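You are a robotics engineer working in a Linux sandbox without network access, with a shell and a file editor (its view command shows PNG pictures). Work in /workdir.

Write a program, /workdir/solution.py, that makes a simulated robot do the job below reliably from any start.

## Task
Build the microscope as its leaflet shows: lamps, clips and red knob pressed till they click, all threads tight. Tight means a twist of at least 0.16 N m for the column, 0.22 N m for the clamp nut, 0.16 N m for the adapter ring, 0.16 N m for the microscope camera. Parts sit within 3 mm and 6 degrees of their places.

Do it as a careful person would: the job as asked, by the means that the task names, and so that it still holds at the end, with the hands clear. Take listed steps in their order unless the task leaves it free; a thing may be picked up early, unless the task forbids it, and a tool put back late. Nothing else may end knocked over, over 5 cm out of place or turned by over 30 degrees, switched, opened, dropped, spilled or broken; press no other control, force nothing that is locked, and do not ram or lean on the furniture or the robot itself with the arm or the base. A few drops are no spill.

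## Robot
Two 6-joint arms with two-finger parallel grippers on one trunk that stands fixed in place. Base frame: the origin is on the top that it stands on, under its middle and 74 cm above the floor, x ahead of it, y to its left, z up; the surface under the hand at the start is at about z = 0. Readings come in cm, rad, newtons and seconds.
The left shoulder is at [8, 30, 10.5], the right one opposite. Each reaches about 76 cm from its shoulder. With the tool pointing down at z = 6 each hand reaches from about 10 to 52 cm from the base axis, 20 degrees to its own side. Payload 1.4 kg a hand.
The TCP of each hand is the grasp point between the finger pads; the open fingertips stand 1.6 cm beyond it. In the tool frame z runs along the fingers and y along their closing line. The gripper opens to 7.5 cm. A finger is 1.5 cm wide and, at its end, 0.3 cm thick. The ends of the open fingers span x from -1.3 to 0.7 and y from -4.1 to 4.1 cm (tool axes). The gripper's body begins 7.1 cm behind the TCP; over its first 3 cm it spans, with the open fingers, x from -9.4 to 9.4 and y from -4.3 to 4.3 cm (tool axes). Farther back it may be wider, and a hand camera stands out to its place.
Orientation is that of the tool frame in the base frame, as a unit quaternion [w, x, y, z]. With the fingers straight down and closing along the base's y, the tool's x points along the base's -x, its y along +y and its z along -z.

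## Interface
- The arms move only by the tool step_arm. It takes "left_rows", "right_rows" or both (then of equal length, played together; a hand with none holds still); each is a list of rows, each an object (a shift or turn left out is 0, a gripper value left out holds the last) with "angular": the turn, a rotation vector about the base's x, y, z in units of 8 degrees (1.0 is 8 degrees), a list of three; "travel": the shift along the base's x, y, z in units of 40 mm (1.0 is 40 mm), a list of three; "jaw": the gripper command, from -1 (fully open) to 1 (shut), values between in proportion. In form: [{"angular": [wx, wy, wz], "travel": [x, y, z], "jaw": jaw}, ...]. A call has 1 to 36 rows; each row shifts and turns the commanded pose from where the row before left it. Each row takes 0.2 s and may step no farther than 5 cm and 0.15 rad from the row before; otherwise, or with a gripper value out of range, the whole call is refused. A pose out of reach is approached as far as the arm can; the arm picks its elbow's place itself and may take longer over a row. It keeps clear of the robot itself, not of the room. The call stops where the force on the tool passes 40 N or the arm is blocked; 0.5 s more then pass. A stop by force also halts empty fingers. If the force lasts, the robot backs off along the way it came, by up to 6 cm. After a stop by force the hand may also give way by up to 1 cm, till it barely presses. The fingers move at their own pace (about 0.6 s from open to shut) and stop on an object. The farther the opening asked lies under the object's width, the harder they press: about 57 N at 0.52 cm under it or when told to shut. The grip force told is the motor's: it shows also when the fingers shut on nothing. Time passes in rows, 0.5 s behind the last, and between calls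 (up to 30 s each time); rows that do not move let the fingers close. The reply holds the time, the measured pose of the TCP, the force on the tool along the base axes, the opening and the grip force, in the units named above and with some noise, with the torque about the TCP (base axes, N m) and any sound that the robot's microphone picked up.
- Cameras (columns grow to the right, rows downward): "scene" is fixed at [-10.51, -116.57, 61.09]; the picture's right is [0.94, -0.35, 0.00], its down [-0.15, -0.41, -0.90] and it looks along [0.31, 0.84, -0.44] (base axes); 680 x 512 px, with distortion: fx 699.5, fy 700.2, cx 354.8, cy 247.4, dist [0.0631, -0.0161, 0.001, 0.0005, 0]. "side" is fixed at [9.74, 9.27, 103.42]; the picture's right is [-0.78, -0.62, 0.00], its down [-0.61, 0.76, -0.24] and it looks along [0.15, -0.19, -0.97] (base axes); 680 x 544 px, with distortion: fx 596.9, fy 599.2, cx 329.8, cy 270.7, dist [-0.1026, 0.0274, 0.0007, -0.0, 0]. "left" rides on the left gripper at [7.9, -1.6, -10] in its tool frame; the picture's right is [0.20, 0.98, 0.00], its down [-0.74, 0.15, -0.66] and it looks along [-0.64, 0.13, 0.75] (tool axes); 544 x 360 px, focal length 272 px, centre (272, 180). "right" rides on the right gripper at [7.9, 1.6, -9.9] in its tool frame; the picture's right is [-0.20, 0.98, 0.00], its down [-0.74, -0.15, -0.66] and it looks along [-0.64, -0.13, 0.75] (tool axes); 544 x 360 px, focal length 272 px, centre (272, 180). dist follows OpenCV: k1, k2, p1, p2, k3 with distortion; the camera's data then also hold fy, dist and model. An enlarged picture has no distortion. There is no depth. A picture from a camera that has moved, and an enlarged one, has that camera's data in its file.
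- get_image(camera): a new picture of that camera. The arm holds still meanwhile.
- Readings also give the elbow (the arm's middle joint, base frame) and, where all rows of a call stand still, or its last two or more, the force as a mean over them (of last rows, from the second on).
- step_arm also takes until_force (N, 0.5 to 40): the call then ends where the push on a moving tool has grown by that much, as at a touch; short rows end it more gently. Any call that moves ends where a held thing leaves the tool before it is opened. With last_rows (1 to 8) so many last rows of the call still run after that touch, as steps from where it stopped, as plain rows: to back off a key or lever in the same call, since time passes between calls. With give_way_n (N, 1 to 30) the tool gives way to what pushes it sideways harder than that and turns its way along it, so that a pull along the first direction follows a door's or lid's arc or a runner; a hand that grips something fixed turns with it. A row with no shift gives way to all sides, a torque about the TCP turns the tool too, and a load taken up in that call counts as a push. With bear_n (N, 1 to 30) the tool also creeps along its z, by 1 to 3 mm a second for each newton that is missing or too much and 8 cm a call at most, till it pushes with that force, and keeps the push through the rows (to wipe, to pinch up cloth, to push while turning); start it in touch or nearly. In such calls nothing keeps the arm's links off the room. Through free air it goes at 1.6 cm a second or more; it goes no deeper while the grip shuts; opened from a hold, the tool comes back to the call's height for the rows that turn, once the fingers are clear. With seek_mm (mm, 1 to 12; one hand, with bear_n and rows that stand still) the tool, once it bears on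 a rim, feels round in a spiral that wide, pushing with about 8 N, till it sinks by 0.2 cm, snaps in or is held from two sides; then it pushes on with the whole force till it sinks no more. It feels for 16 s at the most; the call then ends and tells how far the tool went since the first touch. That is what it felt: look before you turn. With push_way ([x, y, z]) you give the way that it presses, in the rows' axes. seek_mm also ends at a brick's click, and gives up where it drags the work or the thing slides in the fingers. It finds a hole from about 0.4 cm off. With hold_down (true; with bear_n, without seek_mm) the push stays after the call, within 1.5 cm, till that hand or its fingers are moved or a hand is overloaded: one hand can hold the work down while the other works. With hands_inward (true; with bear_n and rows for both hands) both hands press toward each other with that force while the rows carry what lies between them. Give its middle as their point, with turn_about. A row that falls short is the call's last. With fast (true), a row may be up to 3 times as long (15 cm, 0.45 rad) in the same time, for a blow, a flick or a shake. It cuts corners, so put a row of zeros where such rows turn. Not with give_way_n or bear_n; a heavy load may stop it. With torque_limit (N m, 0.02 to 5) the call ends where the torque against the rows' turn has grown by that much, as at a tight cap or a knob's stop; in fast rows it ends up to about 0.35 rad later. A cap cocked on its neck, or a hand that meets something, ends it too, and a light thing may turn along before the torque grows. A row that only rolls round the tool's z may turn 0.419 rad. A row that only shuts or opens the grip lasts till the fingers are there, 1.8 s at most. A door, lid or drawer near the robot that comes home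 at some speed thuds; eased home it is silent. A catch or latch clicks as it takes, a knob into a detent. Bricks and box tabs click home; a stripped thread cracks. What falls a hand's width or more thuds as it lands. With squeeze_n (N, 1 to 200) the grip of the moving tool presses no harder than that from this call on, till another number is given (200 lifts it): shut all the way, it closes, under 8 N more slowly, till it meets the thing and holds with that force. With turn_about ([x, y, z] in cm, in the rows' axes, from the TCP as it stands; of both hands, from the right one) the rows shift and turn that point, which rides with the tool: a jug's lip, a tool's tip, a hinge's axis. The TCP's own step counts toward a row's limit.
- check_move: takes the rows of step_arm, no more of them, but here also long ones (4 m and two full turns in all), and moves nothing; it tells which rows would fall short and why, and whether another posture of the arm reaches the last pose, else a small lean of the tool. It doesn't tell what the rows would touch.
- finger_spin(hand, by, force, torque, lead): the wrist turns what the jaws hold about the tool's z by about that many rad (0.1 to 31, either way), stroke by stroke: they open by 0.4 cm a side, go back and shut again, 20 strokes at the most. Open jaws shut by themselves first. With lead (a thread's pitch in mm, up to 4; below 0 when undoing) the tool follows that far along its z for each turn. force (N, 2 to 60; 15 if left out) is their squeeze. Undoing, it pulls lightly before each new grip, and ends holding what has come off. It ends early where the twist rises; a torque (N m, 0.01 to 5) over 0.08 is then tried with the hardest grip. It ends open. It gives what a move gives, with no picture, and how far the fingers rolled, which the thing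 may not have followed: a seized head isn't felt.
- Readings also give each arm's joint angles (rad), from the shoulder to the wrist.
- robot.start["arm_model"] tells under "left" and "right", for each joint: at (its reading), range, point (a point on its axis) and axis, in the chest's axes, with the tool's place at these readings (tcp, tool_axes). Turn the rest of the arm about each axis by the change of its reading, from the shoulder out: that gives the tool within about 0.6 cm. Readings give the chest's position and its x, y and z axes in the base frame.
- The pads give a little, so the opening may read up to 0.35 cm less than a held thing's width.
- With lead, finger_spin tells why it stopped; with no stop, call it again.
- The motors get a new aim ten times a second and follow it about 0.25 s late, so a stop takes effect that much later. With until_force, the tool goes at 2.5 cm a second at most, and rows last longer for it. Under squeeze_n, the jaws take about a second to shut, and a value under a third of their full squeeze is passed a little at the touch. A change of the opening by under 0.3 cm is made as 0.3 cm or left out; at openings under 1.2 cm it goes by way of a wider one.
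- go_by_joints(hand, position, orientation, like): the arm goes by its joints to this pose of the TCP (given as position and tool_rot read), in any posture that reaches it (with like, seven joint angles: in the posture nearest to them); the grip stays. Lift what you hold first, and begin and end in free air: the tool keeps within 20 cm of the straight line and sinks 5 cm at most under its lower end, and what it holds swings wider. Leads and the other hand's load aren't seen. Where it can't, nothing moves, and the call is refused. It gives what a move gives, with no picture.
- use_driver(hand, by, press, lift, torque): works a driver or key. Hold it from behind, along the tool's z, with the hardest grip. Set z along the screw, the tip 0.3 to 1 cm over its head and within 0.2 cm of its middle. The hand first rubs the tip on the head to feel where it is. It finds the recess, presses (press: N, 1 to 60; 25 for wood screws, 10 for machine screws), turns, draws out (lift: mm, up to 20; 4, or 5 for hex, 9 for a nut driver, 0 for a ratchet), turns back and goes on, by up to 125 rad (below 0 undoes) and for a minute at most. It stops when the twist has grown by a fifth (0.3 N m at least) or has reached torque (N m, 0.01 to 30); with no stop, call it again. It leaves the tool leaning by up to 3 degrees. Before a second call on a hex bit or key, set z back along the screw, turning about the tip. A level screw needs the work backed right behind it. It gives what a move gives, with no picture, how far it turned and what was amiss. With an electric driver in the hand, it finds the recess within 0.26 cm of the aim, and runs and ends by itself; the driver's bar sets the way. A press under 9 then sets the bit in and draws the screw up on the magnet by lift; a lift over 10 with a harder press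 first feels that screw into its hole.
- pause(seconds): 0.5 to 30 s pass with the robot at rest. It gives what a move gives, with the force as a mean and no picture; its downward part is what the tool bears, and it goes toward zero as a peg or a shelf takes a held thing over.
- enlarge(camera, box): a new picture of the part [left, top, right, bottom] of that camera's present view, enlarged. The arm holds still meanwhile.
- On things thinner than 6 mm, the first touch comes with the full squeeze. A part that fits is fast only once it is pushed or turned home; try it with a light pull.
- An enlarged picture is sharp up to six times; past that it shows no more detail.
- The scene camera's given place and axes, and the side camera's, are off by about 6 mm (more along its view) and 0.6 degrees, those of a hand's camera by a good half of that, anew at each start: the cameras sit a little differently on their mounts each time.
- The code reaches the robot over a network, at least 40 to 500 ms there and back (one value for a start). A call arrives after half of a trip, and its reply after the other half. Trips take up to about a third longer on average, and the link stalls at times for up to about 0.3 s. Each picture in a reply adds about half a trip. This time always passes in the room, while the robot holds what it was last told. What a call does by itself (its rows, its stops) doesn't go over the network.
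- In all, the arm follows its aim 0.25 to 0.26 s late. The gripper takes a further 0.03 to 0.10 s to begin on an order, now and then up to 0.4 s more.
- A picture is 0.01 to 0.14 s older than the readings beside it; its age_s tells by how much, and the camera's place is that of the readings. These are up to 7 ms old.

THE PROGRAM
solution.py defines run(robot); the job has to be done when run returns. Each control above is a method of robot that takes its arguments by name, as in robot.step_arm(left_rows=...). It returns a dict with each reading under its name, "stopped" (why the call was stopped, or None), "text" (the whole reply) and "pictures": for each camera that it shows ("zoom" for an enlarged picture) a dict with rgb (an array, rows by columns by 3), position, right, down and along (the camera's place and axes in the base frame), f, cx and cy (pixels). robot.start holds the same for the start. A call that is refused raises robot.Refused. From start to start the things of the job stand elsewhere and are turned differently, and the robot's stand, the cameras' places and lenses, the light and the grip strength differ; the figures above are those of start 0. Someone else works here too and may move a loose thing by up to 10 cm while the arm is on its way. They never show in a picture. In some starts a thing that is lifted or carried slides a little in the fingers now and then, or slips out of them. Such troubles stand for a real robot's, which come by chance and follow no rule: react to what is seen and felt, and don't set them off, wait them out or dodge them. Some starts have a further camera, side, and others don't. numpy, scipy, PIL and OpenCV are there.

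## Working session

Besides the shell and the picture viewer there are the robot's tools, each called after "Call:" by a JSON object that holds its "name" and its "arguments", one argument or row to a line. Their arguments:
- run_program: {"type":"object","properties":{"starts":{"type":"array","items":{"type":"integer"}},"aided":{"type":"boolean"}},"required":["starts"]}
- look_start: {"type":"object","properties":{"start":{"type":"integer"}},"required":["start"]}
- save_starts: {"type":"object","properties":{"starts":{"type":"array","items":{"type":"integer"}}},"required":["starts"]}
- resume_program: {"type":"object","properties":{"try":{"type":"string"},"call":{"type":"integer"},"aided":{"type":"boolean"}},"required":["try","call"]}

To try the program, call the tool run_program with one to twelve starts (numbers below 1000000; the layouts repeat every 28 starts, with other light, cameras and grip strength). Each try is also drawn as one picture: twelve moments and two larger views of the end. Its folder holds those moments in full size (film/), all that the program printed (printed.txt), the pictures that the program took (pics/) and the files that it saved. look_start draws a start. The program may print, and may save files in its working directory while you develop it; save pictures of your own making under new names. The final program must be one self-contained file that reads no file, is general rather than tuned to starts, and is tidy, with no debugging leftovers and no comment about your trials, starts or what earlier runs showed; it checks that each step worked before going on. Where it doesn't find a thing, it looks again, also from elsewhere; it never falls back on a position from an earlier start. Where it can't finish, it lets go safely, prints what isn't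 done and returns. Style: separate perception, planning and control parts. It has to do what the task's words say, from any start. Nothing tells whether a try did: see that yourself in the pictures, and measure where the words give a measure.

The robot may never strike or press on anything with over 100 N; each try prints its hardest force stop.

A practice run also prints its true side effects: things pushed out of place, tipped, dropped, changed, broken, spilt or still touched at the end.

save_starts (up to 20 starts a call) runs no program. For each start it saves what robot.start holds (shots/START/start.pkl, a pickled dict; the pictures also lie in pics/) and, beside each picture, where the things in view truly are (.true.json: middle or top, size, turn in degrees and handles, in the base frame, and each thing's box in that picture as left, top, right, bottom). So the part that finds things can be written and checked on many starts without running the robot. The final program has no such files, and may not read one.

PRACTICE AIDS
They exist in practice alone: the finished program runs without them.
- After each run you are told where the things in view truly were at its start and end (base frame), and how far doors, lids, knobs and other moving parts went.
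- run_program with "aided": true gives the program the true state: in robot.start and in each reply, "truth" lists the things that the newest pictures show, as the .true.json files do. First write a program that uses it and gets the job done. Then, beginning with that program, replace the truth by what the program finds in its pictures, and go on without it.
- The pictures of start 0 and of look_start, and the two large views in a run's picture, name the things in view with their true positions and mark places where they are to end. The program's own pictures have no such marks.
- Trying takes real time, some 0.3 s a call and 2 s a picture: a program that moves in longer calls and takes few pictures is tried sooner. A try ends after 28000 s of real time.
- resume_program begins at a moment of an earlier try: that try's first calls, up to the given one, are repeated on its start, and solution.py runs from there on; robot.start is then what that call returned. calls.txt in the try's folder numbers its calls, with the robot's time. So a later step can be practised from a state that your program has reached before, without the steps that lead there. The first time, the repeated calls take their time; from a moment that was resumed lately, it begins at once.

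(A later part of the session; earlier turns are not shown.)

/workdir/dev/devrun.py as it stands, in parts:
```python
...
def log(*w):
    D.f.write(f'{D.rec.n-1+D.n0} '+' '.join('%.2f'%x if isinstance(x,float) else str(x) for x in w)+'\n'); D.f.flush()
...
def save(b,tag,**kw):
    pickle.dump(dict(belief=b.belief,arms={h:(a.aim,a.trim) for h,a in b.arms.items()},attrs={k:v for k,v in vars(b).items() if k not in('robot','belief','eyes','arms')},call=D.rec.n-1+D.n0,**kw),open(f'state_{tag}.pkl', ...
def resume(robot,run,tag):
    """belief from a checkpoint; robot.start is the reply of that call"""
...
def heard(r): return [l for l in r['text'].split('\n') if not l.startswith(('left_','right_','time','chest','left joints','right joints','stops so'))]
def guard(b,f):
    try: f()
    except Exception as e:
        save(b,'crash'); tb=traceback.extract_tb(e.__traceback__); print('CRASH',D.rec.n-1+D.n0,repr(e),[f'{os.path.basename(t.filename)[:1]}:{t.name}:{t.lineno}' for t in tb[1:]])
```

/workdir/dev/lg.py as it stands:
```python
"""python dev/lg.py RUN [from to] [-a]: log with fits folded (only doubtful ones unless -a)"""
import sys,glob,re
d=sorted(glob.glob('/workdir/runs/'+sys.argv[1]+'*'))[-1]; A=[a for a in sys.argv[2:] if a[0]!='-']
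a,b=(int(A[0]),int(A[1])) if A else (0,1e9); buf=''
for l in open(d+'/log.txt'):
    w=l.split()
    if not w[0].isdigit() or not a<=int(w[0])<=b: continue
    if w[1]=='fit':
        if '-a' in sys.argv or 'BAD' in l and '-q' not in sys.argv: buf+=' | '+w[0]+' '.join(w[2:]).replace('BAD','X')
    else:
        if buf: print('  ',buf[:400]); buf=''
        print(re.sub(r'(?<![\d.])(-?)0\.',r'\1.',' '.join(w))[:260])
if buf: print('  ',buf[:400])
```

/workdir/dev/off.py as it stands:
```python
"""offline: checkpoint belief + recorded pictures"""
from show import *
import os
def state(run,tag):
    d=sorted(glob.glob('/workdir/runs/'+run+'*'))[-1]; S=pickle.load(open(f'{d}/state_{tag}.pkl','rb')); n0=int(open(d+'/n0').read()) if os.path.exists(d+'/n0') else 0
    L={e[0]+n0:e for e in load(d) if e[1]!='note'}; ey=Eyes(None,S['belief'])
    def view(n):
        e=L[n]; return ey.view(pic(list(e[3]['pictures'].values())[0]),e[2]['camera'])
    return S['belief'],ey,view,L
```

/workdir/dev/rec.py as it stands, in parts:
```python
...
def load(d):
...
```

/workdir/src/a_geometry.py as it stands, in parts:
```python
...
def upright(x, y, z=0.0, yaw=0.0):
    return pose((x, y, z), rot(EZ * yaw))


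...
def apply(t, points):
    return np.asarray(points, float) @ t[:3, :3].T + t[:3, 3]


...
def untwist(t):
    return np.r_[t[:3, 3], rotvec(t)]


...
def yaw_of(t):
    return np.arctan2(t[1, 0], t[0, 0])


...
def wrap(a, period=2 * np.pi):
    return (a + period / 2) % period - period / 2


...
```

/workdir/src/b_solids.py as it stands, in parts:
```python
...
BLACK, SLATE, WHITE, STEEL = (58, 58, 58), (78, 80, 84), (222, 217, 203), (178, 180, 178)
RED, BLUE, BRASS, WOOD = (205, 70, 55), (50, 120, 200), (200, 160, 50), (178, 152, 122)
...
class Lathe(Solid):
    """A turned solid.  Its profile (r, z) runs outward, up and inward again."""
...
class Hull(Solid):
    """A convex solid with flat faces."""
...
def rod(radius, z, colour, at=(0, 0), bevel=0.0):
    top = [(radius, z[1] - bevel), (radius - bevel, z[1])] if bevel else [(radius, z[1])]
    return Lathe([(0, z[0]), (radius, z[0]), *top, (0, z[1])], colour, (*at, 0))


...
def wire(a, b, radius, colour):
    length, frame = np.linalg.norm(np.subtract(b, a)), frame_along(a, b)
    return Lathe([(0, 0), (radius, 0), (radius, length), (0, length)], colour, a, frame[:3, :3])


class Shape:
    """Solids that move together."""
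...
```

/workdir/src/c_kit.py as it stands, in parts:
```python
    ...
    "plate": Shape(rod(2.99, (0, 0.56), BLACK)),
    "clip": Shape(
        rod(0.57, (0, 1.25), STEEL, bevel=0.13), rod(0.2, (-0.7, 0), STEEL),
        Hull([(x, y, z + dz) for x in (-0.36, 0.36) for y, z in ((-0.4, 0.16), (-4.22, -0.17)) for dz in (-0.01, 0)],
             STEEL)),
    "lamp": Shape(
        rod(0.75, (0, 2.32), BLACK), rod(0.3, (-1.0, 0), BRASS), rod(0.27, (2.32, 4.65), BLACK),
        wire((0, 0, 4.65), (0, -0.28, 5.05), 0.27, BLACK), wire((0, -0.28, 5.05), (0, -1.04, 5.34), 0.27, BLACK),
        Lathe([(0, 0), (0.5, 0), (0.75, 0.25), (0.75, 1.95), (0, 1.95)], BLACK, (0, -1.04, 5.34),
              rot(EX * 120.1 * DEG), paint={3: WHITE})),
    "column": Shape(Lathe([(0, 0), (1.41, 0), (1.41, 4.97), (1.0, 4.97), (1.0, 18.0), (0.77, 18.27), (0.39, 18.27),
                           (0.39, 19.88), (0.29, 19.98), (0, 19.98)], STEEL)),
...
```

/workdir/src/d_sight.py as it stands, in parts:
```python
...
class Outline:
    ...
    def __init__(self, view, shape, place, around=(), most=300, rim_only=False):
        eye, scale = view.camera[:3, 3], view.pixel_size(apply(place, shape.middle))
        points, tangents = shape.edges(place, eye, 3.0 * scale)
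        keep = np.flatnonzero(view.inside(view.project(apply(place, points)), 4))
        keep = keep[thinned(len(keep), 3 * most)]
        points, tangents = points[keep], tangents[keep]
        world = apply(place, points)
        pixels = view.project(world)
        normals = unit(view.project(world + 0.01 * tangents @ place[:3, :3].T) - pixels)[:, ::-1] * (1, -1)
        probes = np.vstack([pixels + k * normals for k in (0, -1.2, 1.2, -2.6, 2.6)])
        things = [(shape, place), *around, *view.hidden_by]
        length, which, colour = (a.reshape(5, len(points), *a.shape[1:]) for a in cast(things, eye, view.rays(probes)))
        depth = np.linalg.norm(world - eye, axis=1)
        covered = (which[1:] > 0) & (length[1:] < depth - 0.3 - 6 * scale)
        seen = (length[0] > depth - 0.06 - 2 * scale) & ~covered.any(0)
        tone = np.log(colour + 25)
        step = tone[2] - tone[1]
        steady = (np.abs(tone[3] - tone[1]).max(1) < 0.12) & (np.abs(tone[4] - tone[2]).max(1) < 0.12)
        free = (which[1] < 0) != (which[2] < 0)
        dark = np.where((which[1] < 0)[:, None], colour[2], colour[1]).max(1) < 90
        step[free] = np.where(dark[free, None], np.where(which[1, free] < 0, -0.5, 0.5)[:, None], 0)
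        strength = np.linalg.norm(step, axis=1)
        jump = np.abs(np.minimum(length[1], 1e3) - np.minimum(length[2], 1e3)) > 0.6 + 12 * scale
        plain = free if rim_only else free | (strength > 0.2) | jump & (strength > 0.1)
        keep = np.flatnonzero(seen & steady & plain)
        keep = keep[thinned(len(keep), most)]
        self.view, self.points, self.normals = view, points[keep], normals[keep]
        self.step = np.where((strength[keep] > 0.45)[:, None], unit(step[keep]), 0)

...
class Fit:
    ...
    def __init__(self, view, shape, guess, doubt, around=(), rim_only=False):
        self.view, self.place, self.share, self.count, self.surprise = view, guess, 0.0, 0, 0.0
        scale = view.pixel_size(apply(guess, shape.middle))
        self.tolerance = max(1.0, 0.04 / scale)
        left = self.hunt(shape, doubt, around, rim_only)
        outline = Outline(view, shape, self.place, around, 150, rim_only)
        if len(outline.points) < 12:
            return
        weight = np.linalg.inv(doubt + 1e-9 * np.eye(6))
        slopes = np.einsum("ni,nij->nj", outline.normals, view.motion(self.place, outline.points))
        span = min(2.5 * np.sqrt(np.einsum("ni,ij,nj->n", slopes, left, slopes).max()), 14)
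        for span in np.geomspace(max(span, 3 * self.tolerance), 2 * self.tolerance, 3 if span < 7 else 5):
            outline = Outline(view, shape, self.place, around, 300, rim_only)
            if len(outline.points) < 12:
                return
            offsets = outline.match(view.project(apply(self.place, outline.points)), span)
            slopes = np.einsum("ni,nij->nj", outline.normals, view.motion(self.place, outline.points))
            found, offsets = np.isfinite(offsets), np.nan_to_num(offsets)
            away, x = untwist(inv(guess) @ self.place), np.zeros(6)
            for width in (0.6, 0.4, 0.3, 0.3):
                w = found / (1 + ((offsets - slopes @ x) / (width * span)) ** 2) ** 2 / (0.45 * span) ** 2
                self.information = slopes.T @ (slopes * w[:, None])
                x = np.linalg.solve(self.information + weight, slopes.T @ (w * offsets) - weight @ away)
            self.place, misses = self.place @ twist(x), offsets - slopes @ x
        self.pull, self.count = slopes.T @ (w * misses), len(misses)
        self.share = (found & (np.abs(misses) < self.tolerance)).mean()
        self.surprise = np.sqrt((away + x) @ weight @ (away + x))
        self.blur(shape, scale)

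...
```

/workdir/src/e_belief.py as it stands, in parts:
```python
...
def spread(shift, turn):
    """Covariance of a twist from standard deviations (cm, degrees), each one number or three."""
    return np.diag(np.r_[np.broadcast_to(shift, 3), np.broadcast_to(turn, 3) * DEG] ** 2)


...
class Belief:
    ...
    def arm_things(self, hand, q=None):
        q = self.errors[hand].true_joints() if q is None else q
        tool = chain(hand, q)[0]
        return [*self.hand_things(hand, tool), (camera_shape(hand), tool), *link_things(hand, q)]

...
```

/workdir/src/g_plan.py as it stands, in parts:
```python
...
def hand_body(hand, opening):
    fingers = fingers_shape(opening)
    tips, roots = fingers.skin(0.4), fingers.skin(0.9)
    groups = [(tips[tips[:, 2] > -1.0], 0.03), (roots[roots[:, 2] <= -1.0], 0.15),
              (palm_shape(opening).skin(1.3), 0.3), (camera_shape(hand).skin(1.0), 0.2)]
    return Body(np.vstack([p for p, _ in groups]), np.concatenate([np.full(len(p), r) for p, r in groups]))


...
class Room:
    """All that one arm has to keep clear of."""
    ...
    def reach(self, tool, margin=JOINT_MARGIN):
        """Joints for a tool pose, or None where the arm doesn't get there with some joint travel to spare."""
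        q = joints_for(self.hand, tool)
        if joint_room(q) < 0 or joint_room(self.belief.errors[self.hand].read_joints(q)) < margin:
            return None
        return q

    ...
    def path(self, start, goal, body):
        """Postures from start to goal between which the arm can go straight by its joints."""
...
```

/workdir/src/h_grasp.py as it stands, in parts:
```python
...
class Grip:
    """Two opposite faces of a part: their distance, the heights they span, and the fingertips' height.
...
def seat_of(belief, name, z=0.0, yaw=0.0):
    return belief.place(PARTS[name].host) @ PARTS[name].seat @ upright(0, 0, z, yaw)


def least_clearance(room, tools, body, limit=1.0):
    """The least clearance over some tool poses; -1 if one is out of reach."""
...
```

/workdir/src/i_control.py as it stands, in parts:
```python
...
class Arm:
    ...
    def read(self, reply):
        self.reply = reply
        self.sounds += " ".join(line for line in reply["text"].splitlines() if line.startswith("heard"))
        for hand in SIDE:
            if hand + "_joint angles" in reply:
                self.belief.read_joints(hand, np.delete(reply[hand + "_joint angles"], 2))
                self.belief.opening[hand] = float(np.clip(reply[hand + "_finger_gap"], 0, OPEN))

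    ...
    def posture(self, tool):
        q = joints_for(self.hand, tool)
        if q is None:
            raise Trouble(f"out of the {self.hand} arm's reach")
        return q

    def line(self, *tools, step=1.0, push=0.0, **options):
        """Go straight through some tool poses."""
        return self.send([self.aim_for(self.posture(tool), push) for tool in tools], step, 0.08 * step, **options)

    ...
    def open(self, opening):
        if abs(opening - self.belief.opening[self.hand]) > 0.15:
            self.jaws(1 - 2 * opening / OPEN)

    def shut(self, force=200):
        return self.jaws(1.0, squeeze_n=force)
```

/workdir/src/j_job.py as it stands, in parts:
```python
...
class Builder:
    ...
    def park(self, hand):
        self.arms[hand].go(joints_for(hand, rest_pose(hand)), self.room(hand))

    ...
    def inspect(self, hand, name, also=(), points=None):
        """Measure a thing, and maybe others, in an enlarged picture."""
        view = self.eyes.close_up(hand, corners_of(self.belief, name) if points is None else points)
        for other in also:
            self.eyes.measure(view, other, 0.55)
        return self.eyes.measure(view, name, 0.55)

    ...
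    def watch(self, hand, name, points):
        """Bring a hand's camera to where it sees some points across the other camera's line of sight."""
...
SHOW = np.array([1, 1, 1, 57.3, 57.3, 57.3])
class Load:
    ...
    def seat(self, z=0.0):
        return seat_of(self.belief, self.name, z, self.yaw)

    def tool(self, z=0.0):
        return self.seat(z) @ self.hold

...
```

View /workdir/v/a.png

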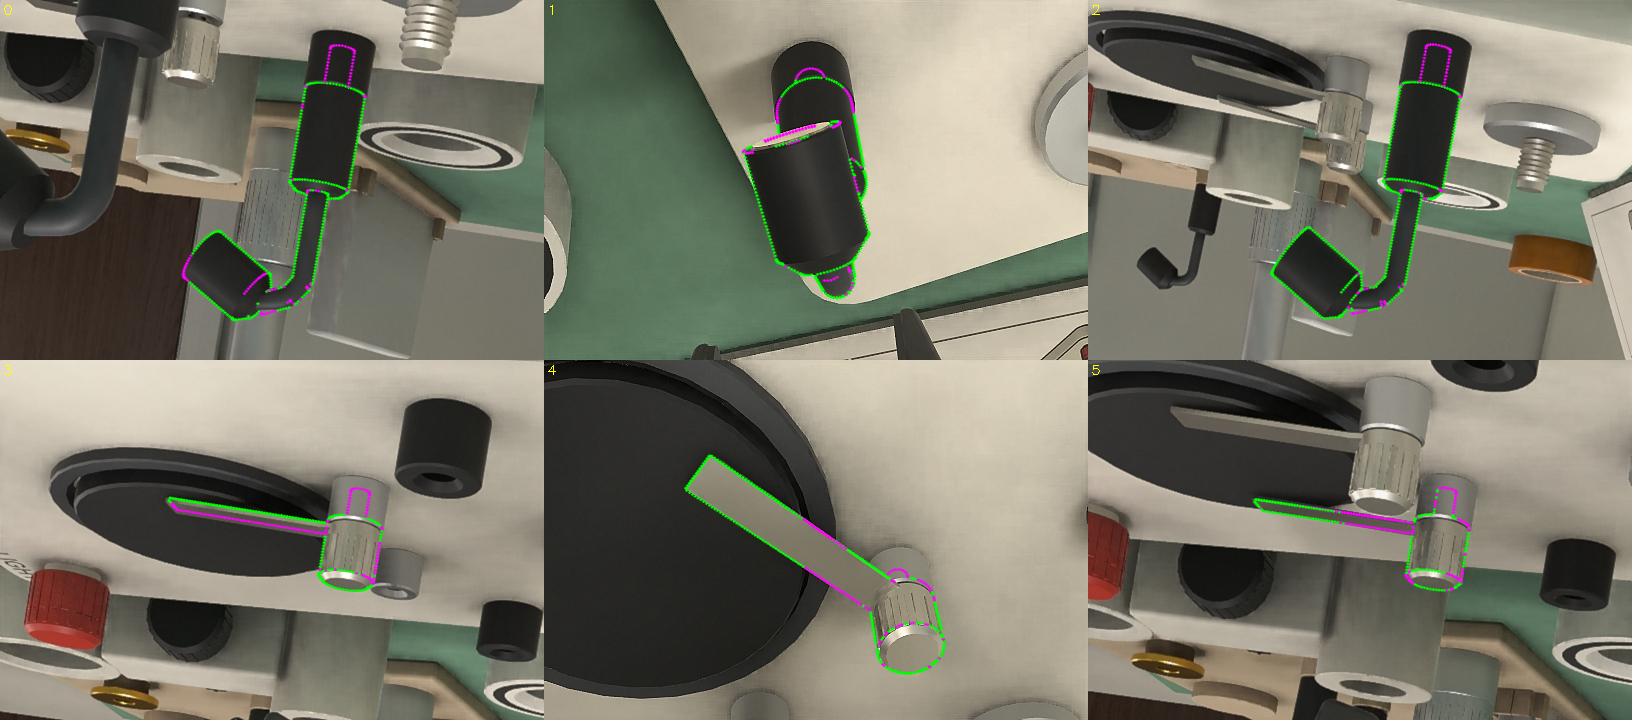

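```bash
cd /workdir; python - <<'E'
s=open('src/c_kit.py').read()
a=s.index('    "clip": Shape('); b=s.index('    "column": Shape(')
s=s[:a]+'''    "clip": Shape(
        rod(0.58, (0, 1.24), STEEL, bevel=0.1), rod(0.2, (-0.7, 0), STEEL),
        Hull([(x, y, z + dz) for x in (-0.36, 0.36) for y, z in ((-0.4, 0.17), (-4.19, -0.12)) for dz in (-0.01, 0)],
             STEEL)),
    "lamp": Shape(
        rod(0.74, (0, 2.4), BLACK, bevel=0.14), rod(0.3, (-1.0, 0), BRASS), rod(0.26, (2.4, 4.61), BLACK),
        wire((0, 0, 4.61), (0, -0.3, 5.02), 0.26, BLACK), wire((0, -0.3, 5.02), (0, -1.0, 5.31), 0.26, BLACK),
        Lathe([(0, 0), (0.45, 0), (0.74, 0.29), (0.74, 1.98), (0.6, 1.98), (0, 1.98)], BLACK, (0, -1.0, 5.31),
              rot(EX * 120 * DEG), paint={4: WHITE})),
'''+s[b:]
open('src/c_kit.py','w').write(s)
s=open('src/d_sight.py').read()
s=s.replace('''        self.step = np.where(''','''        self.firm = (free | (np.abs(colour[2] - colour[1]).max(1) > 40))[keep]
        self.step = np.where(''')
s=s.replace('''        self.share = (found & (np.abs(misses) < self.tolerance)).mean()
''','''        self.share = np.average(found & (np.abs(misses) < self.tolerance), weights=0.2 + 0.8 * outline.firm)
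''')
open('src/d_sight.py','w').write(s)
s=open('src/h_grasp.py').read()
s+='''

def free_turn(room, seat, hold, body):
    """The longest clockwise turn that a hand can make round a seat: the yaw where it begins, and its length."""
    yaws = -np.arange(0, 360, 6) * DEG
    tools = [seat @ upright(0, 0, 0, yaw) @ hold for yaw in yaws]
    free = [room.reach(tool, 0.1) is not None and least_clearance(room, [tool], body) > 0.5 for tool in tools]
    runs = [next((n for n in range(len(yaws)) if not free[(i + n) % len(yaws)]), len(yaws)) for i in range(len(yaws))]
    return yaws[np.argmax(runs)], (max(runs) - 1) * 6 * DEG
'''
open('src/h_grasp.py','w').write(s)
E
python - <<'E'
import sys; sys.path[:0]=['dev','src']
from off import *
from j_job import *
B,ey,view,L=state('017','column')
for h in SIDE:
  room=Room(B,h,['column'],other_arm=False)
  for z in (7,10,13,15.5):
    g=Grip(2.0,(5,18),z)
    print(h,z,[(l,round(free_turn(room,seat_of(B,'column'),g.tool(0,l*DEG),hand_body(h,3.0))[1]/DEG)) for l in range(-30,91,10)])
E
```

```text
left 7 [(-30, 6), (-20, -6), (-10, -6), (0, -6), (10, -6), (20, -6), (30, 96), (40, 120), (50, 132), (60, 132), (70, 144), (80, 30), (90, -6)]
left 10 [(-30, 0), (-20, -6), (-10, -6), (0, -6), (10, -6), (20, -6), (30, 72), (40, 108), (50, 120), (60, 132), (70, 132), (80, 138), (90, 36)]
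left 13 [(-30, -6), (-20, -6), (-10, -6), (0, -6), (10, -6), (20, -6), (30, 24), (40, 96), (50, 114), (60, 126), (70, 132), (80, 132), (90, 60)]
left 15.5 [(-30, -6), (-20, -6), (-10, -6), (0, -6), (10, -6), (20, -6), (30, -6), (40, 72), (50, 108), (60, 120), (70, 132), (80, 132), (90, 120)]
right 7 [(-30, 12), (-20, 6), (-10, -6), (0, -6), (10, -6), (20, 102), (30, 132), (40, 138), (50, 144), (60, 144), (70, 144), (80, 0), (90, -6)]
right 10 [(-30, 6), (-20, 0), (-10, -6), (0, -6), (10, -6), (20, 60), (30, 108), (40, 126), (50, 132), (60, 138), (70, 138), (80, 138), (90, 6)]
right 13 [(-30, 0), (-20, -6), (-10, -6), (0, -6), (10, -6), (20, -6), (30, 90), (40, 114), (50, 126), (60, 132), (70, 132), (80, 132), (90, 114)]
right 15.5 [(-30, -6), (-20, -6), (-10, -6), (0, -6), (10, -6), (20, -6), (30, 60), (40, 102), (50, 120), (60, 126), (70, 132), (80, 132), (90, 120)]
```

```bash
cd /workdir; cat > solution.py <<'E'
import sys; sys.path.insert(0,'/workdir/dev')
from devrun import *
def run(robot):
    robot,b,B,S=resume(robot,'017','column'); load=S['load']; load.belief=B; h=load.hand; a=b.arms[h]; name=load.name
    def main():
        b.park('left')
        hold=load.hold; hold=load.grip.tool(S['t'].heading,S['t'].lean); y0,L=free_turn(Room(B,h,[name]),seat_of(B,name),hold,hand_body(h,3.0)); y0=load.yaw+wrap(y0-load.yaw); log(load.yaw/DEG,y0/DEG,L/DEG)
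        tool=lambda y,z: seat_of(B,name,z,y)@hold
        def st():
            T=inv(seat_of(B,name))@a.tool@inv(hold); M=np.array(a.reply[h+'_ft_torque'])+np.cross(a.tool[:3,3]-seat_of(B,name)[:3,3],a.force)/100
            return yaw_of(T),T[2,3],M[2]
        a.line(tool(load.yaw,.4),push=4,rest=3); log('rest',st(),a.force)
        a.line(*[tool(y,.5) for y in np.linspace(load.yaw,y0,12)],step=1.5)
        for k in range(9):
            z=st()[1]; out=[]; tight=False
            for y in np.arange(y0-12*DEG,y0-L-.01,-12*DEG):
                s=a.line(tool(y+6*DEG,z),tool(y,z),push=3,step=.8); yy,zz,m=st(); out.append('%.0f/%.2f/%.2f'%(wrap(yy-y)/DEG,zz,m))
                if s or abs(m)>.9: tight=True; break
            log('stroke',k,' '.join(out),a.force,s,a.sounds)
            a.line(tool(st()[0],z)); a.open(3.0)
            if tight: break
            a.line(*[tool(yy,0.1) for yy in np.linspace(y,y0,12)],step=1.8); a.shut()
    guard(b,main)
E
```

```text
(no output)
```

Call:
{"name": "resume_program", "arguments": {
  "try": "017_start0",
  "call": 276
}}

```text
start 0: the program ran to its end; ended at 575 s after 120 calls; force stops 0; side effects: scope column is still touched; picture: runs/018_start0/film.png
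truly, at the start (base frame, cm): microscope base middle [37.6, -6.6, 2.0], turned -84.0 degrees; stage plate middle [25.7, -41.9, 1.8], turned -75.0 degrees; collar middle [12.3, 4.8, 0.6], turned -98.0 degrees; lamp bracket middle [28.3, 8.7, 1.0], turned -92.0 degrees; ring light middle [44.2, -21.2, 1.1], turned -75.0 degrees; spacer tube middle [22.8, 17.0, 2.3], turned -99.0 degrees; focus arm middle [30.8, -21.0, 2.0], turned -89.0 degrees; screen bracket middle [45.6, 17.5, 0.9], turned -104.0 degrees; brass washer middle [25.2, -33.6, 1.7], turned -75.0 degrees; zoom lens middle [34.6, 21.3, 4.8], turned -89.0 degrees; small monitor middle [40.9, -39.0, 4.4], turned -75.0 degrees; stage clip middle [34.0, -40.3, 1.9], turned -75.0 degrees; spot lamp middle [31.1, -31.0, 4.4], turned -75.0 degrees; stage clip middle [35.1, -44.7, 1.9], turned -75.0 degrees; spot lamp middle [32.3, -35.6, 4.4], turned -75.0 degrees; dimmer knob middle [32.1, 15.3, 0.9], turned -65.0 degrees
truly, at the end (base frame, cm): microscope base middle [37.6, -6.6, 2.0], turned -84.0 degrees; stage plate middle [35.2, -6.8, 2.3], turned 49.0 degrees; collar middle [12.3, 4.8, 0.6], turned -98.0 degrees; lamp bracket middle [28.3, 8.7, 1.0], turned -92.0 degrees; ring light middle [44.2, -21.2, 1.1], turned -75.0 degrees; spacer tube middle [22.8, 17.0, 2.3], turned -99.0 degrees; focus arm middle [30.8, -21.0, 2.0], turned -89.0 degrees; screen bracket middle [45.6, 17.5, 0.9], turned -104.0 degrees; brass washer middle [25.0, -33.7, 1.7], turned -75.0 degrees; zoom lens middle [34.6, 21.3, 4.8], turned -89.0 degrees; small monitor middle [40.8, -38.9, 4.4], turned -75.0 degrees; stage clip middle [37.3, -4.4, 3.1], turned -84.0 degrees; spot lamp middle [39.9, -0.5, 5.7], turned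 -85.0 degrees; stage clip middle [37.8, -8.8, 3.2], turned -84.0 degrees; spot lamp middle [41.2, -11.9, 5.6], turned -89.0 degrees; dimmer knob middle [29.7, -13.2, 3.2], turned 9.0 degrees
```

```bash
cd /workdir; python dev/lg.py 018
```

```text
277 .00 96.00 108.00
278 rest (np.float64(.001242399874647266), np.float64(.5209829594299329), np.float64(-.062156119442514216)) [.49 .32 4.16]
288 stroke 0 0/.54/.05 -0/.44/.10 0/.55/.13 0/.54/.08 0/.46/.02 0/.51/.03 -0/.55/.04 0/.47/.07 -0/.54/-.03 [.2 .7 2.2] None
301 stroke 1 0/.56/.04 -0/.47/.02 0/.51/.01 0/.58/.08 0/.55/.07 0/.49/.11 0/.52/.04 -0/.49/.09 0/.62/.05 [2.5 1. 1.1] None
314 stroke 2 0/.61/.03 -0/.69/.08 0/.67/.10 0/.70/.05 0/.65/.05 0/.60/.05 0/.63/.08 0/.67/.07 0/.68/.03 [4.8 3.8 6. ] None
327 stroke 3 -0/.62/.01 0/.62/.05 0/.63/-.01 0/.61/.02 0/.72/.06 0/.64/.09 0/.71/-.02 0/.61/.07 0/.70/-.01 [ .3 -.1 1.4] None
340 stroke 4 0/.68/.02 0/.63/.01 -0/.66/.07 0/.69/.06 0/.60/.07 1/.68/.08 0/.62/.05 0/.59/.06 0/.64/.10 [-6.9 -5.6 -.5] None
353 stroke 5 -0/.72/.10 -0/.76/.02 0/.70/.08 0/.66/.06 0/.71/-.01 0/.75/.06 0/.80/-.04 0/.70/.04 0/.67/.05 [-2.3 -2.2 -.2] None
366 stroke 6 0/.44/.10 0/.53/.09 0/.55/.09 -0/.44/.02 1/.55/.05 1/.47/.08 1/.50/.01 0/.46/.09 -0/.55/.06 [-3.6 -3.8 .7] None
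379 stroke 7 0/.73/.02 0/.68/.09 0/.75/.04 1/.66/.10 0/.73/.03 0/.61/.00 0/.68/.03 0/.69/-.02 0/.62/.02 [-1.3 -2. .4] None
392 stroke 8 0/.76/.04 0/.73/.08 1/.76/.05 0/.79/.03 1/.76/.03 1/.69/.07 0/.78/.05 1/.75/.02 0/.74/.09 [-3. -3.1 -.9] None
```

```bash
cd /workdir; cat > solution.py <<'E'
import sys; sys.path.insert(0,'/workdir/dev')
from devrun import *
def run(robot):
    robot,b,B,S=resume(robot,'017','column'); load=S['load']; load.belief=B; h=load.hand; a=b.arms[h]; name=load.name
    def main():
        hold=load.grip.tool(S['t'].heading,S['t'].lean); y0,L=free_turn(Room(B,h,[name],other_arm=False),seat_of(B,name),hold,hand_body(h,3.0)); y0=load.yaw+wrap(y0-load.yaw); log(load.yaw/DEG,y0/DEG,L/DEG)
        tool=lambda y,z: seat_of(B,name,z,y)@hold
        foot=apply(seat_of(B,name),[(x,y,z) for x in(-1.5,1.5) for y in(-1.5,1.5) for z in(-.5,5.5)])
        b.swept=[t for y in np.linspace(y0,y0-L,7) for t in B.arm_things(h,a.posture(tool(y,0)))]
        b.watch('left',name,foot)
        def st():
            T=inv(seat_of(B,name))@a.tool@inv(hold); M=np.array(a.reply[h+'_ft_torque'])+np.cross(a.tool[:3,3]-seat_of(B,name)[:3,3],a.force)/100
            return np.array([yaw_of(T),T[2,3],M[2]])
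        a.trim[:]=0
        a.line(*[tool(y,.5) for y in np.linspace(load.yaw,y0,12)],step=1.5)
        for k in range(18):
            z=st()[1]
            s=a.line(*[tool(y,z) for y in np.linspace(y0,y0-L,19)],push=2,step=.7,torque_limit=.25); r=st()
            log('stroke',k,(y0-r[0])/DEG,r[1:],a.force,s,heard(a.reply))
            if s:
                save(b,'tight',load=load,hold=hold,y0=y0,L=L)
            a.line(tool(r[0],z)); a.open(3.0)
            B.put(name,load.part.seat@upright(0,0,.3),spread((.05,.05,.25),(.5,.5,0)),'base'); b.inspect('left',name,['base'],foot); log(untwist(inv(load.part.seat)@B.local[name])*SHOW)
            if s: break
            a.line(*[tool(yy,0.2) for yy in np.linspace(r[0],y0,12)],step=1.8); a.shut()
    guard(b,main)
E
```

```text
(no output)
```

Call:
{"name": "resume_program", "arguments": {
  "try": "017_start0",
  "call": 276
}}

```text
start 0: the program ran to its end; ended at 391 s after 6 calls; force stops 0; side effects: none; picture: runs/019_start0/film.png
truly, at the start (base frame, cm): microscope base middle [37.6, -6.6, 2.0], turned -84.0 degrees; stage plate middle [25.7, -41.9, 1.8], turned -75.0 degrees; collar middle [12.3, 4.8, 0.6], turned -98.0 degrees; lamp bracket middle [28.3, 8.7, 1.0], turned -92.0 degrees; ring light middle [44.2, -21.2, 1.1], turned -75.0 degrees; spacer tube middle [22.8, 17.0, 2.3], turned -99.0 degrees; focus arm middle [30.8, -21.0, 2.0], turned -89.0 degrees; screen bracket middle [45.6, 17.5, 0.9], turned -104.0 degrees; brass washer middle [25.2, -33.6, 1.7], turned -75.0 degrees; zoom lens middle [34.6, 21.3, 4.8], turned -89.0 degrees; small monitor middle [40.9, -39.0, 4.4], turned -75.0 degrees; stage clip middle [34.0, -40.3, 1.9], turned -75.0 degrees; spot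 lamp middle [31.1, -31.0, 4.4], turned -75.0 degrees; stage clip middle [35.1, -44.7, 1.9], turned -75.0 degrees; spot lamp middle [32.3, -35.6, 4.4], turned -75.0 degrees; dimmer knob middle [32.1, 15.3, 0.9], turned -65.0 degrees
truly, at the end (base frame, cm): microscope base middle [37.6, -6.6, 2.0], turned -84.0 degrees; stage plate middle [35.2, -6.8, 2.3], turned 49.0 degrees; collar middle [12.3, 4.8, 0.6], turned -98.0 degrees; lamp bracket middle [28.3, 8.7, 1.0], turned -92.0 degrees; ring light middle [44.2, -21.2, 1.1], turned -75.0 degrees; spacer tube middle [22.8, 17.0, 2.3], turned -99.0 degrees; focus arm middle [30.8, -21.0, 2.0], turned -89.0 degrees; screen bracket middle [45.6, 17.5, 0.9], turned -104.0 degrees; brass washer middle [25.0, -33.7, 1.7], turned -75.0 degrees; zoom lens middle [34.6, 21.3, 4.8], turned -89.0 degrees; small monitor middle [40.8, -38.9, 4.4], turned -75.0 degrees; stage clip middle [37.3, -4.4, 3.1], turned -84.0 degrees; spot lamp middle [39.9, -0.5, 5.7], turned -85.0 degrees; stage clip middle [37.8, -8.8, 3.2], turned -84.0 degrees; spot lamp middle [41.2, -11.9, 5.6], turned -89.0 degrees; dimmer knob middle [29.7, -13.2, 3.2], turned 9.0 degrees
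```

```bash
cd /workdir; python dev/lg.py 019
```

```text
276 .00 96.00 108.00
279 stroke 0 76.61 [.54 .01] [.4 .5 .3] stopped in row 28 (right hand): the torque grew by the amount asked; the commanded pose is now the measured one ['stopped in row 28 (right hand): the torque grew by the amount asked; the commanded pose is now the measure
279 SAVED tight
282 [ . -. .61 -.02 -.13 -. ]
```

```bash
cd /workdir && ls && wc -l src/*.py dev/*.py && cat solution.py
```

```text
dev
mont.py
pics
runs
shots
solution.py
src
start0
t1.py
t2.py
t3.py
t4.py
t5.py
t6.py
t7.py
t8.py
t_kin.py
v
   189 src/a_geometry.py
   228 src/b_solids.py
   142 src/c_kit.py
   187 src/d_sight.py
   166 src/e_belief.py
   211 src/f_find.py
   194 src/g_plan.py
   180 src/h_grasp.py
   142 src/i_control.py
   259 src/j_job.py
    43 dev/devrun.py
    23 dev/fake.py
    50 dev/fitdev.py
    13 dev/lg.py
    26 dev/meas.py
     9 dev/off.py
    15 dev/ov.py
    65 dev/pm.py
    29 dev/rec.py
    48 dev/shapefit.py
    19 dev/show.py
    28 dev/simple.py
    14 dev/txt.py
  2280 total
import sys; sys.path.insert(0,'/workdir/dev')
from devrun import *
def run(robot):
    robot,b,B,S=resume(robot,'017','column'); load=S['load']; load.belief=B; h=load.hand; a=b.arms[h]; name=load.name
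    def main():
        hold=load.grip.tool(S['t'].heading,S['t'].lean); y0,L=free_turn(Room(B,h,[name],other_arm=False),seat_of(B,name),hold,hand_body(h,3.0)); y0=load.yaw+wrap(y0-load.yaw); log(load.yaw/DEG,y0/DEG,L/DEG)
        tool=lambda y,z: seat_of(B,name,z,y)@hold
        foot=apply(seat_of(B,name),[(x,y,z) for x in(-1.5,1.5) for y in(-1.5,1.5) for z in(-.5,5.5)])
        b.swept=[t for y in np.linspace(y0,y0-L,7) for t in B.arm_things(h,a.posture(tool(y,0)))]
        b.watch('left',name,foot)
        def st():
            T=inv(seat_of(B,name))@a.tool@inv(hold); M=np.array(a.reply[h+'_ft_torque'])+np.cross(a.tool[:3,3]-seat_of(B,name)[:3,3],a.force)/100
            return np.array([yaw_of(T),T[2,3],M[2]])
        a.trim[:]=0
        a.line(*[tool(y,.5) for y in np.linspace(load.yaw,y0,12)],step=1.5)
        for k in range(18):
            z=st()[1]
            s=a.line(*[tool(y,z) for y in np.linspace(y0,y0-L,19)],push=2,step=.7,torque_limit=.25); r=st()
            log('stroke',k,(y0-r[0])/DEG,r[1:],a.force,s,heard(a.reply))
            if s:
                save(b,'tight',load=load,hold=hold,y0=y0,L=L)
            a.line(tool(r[0],z)); a.open(3.0)
            B.put(name,load.part.seat@upright(0,0,.3),spread((.05,.05,.25),(.5,.5,0)),'base'); b.inspect('left',name,['base'],foot); log(untwist(inv(load.part.seat)@B.local[name])*SHOW)
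            if s: break
            a.line(*[tool(yy,0.2) for yy in np.linspace(r[0],y0,12)],step=1.8); a.shut()
    guard(b,main)
```

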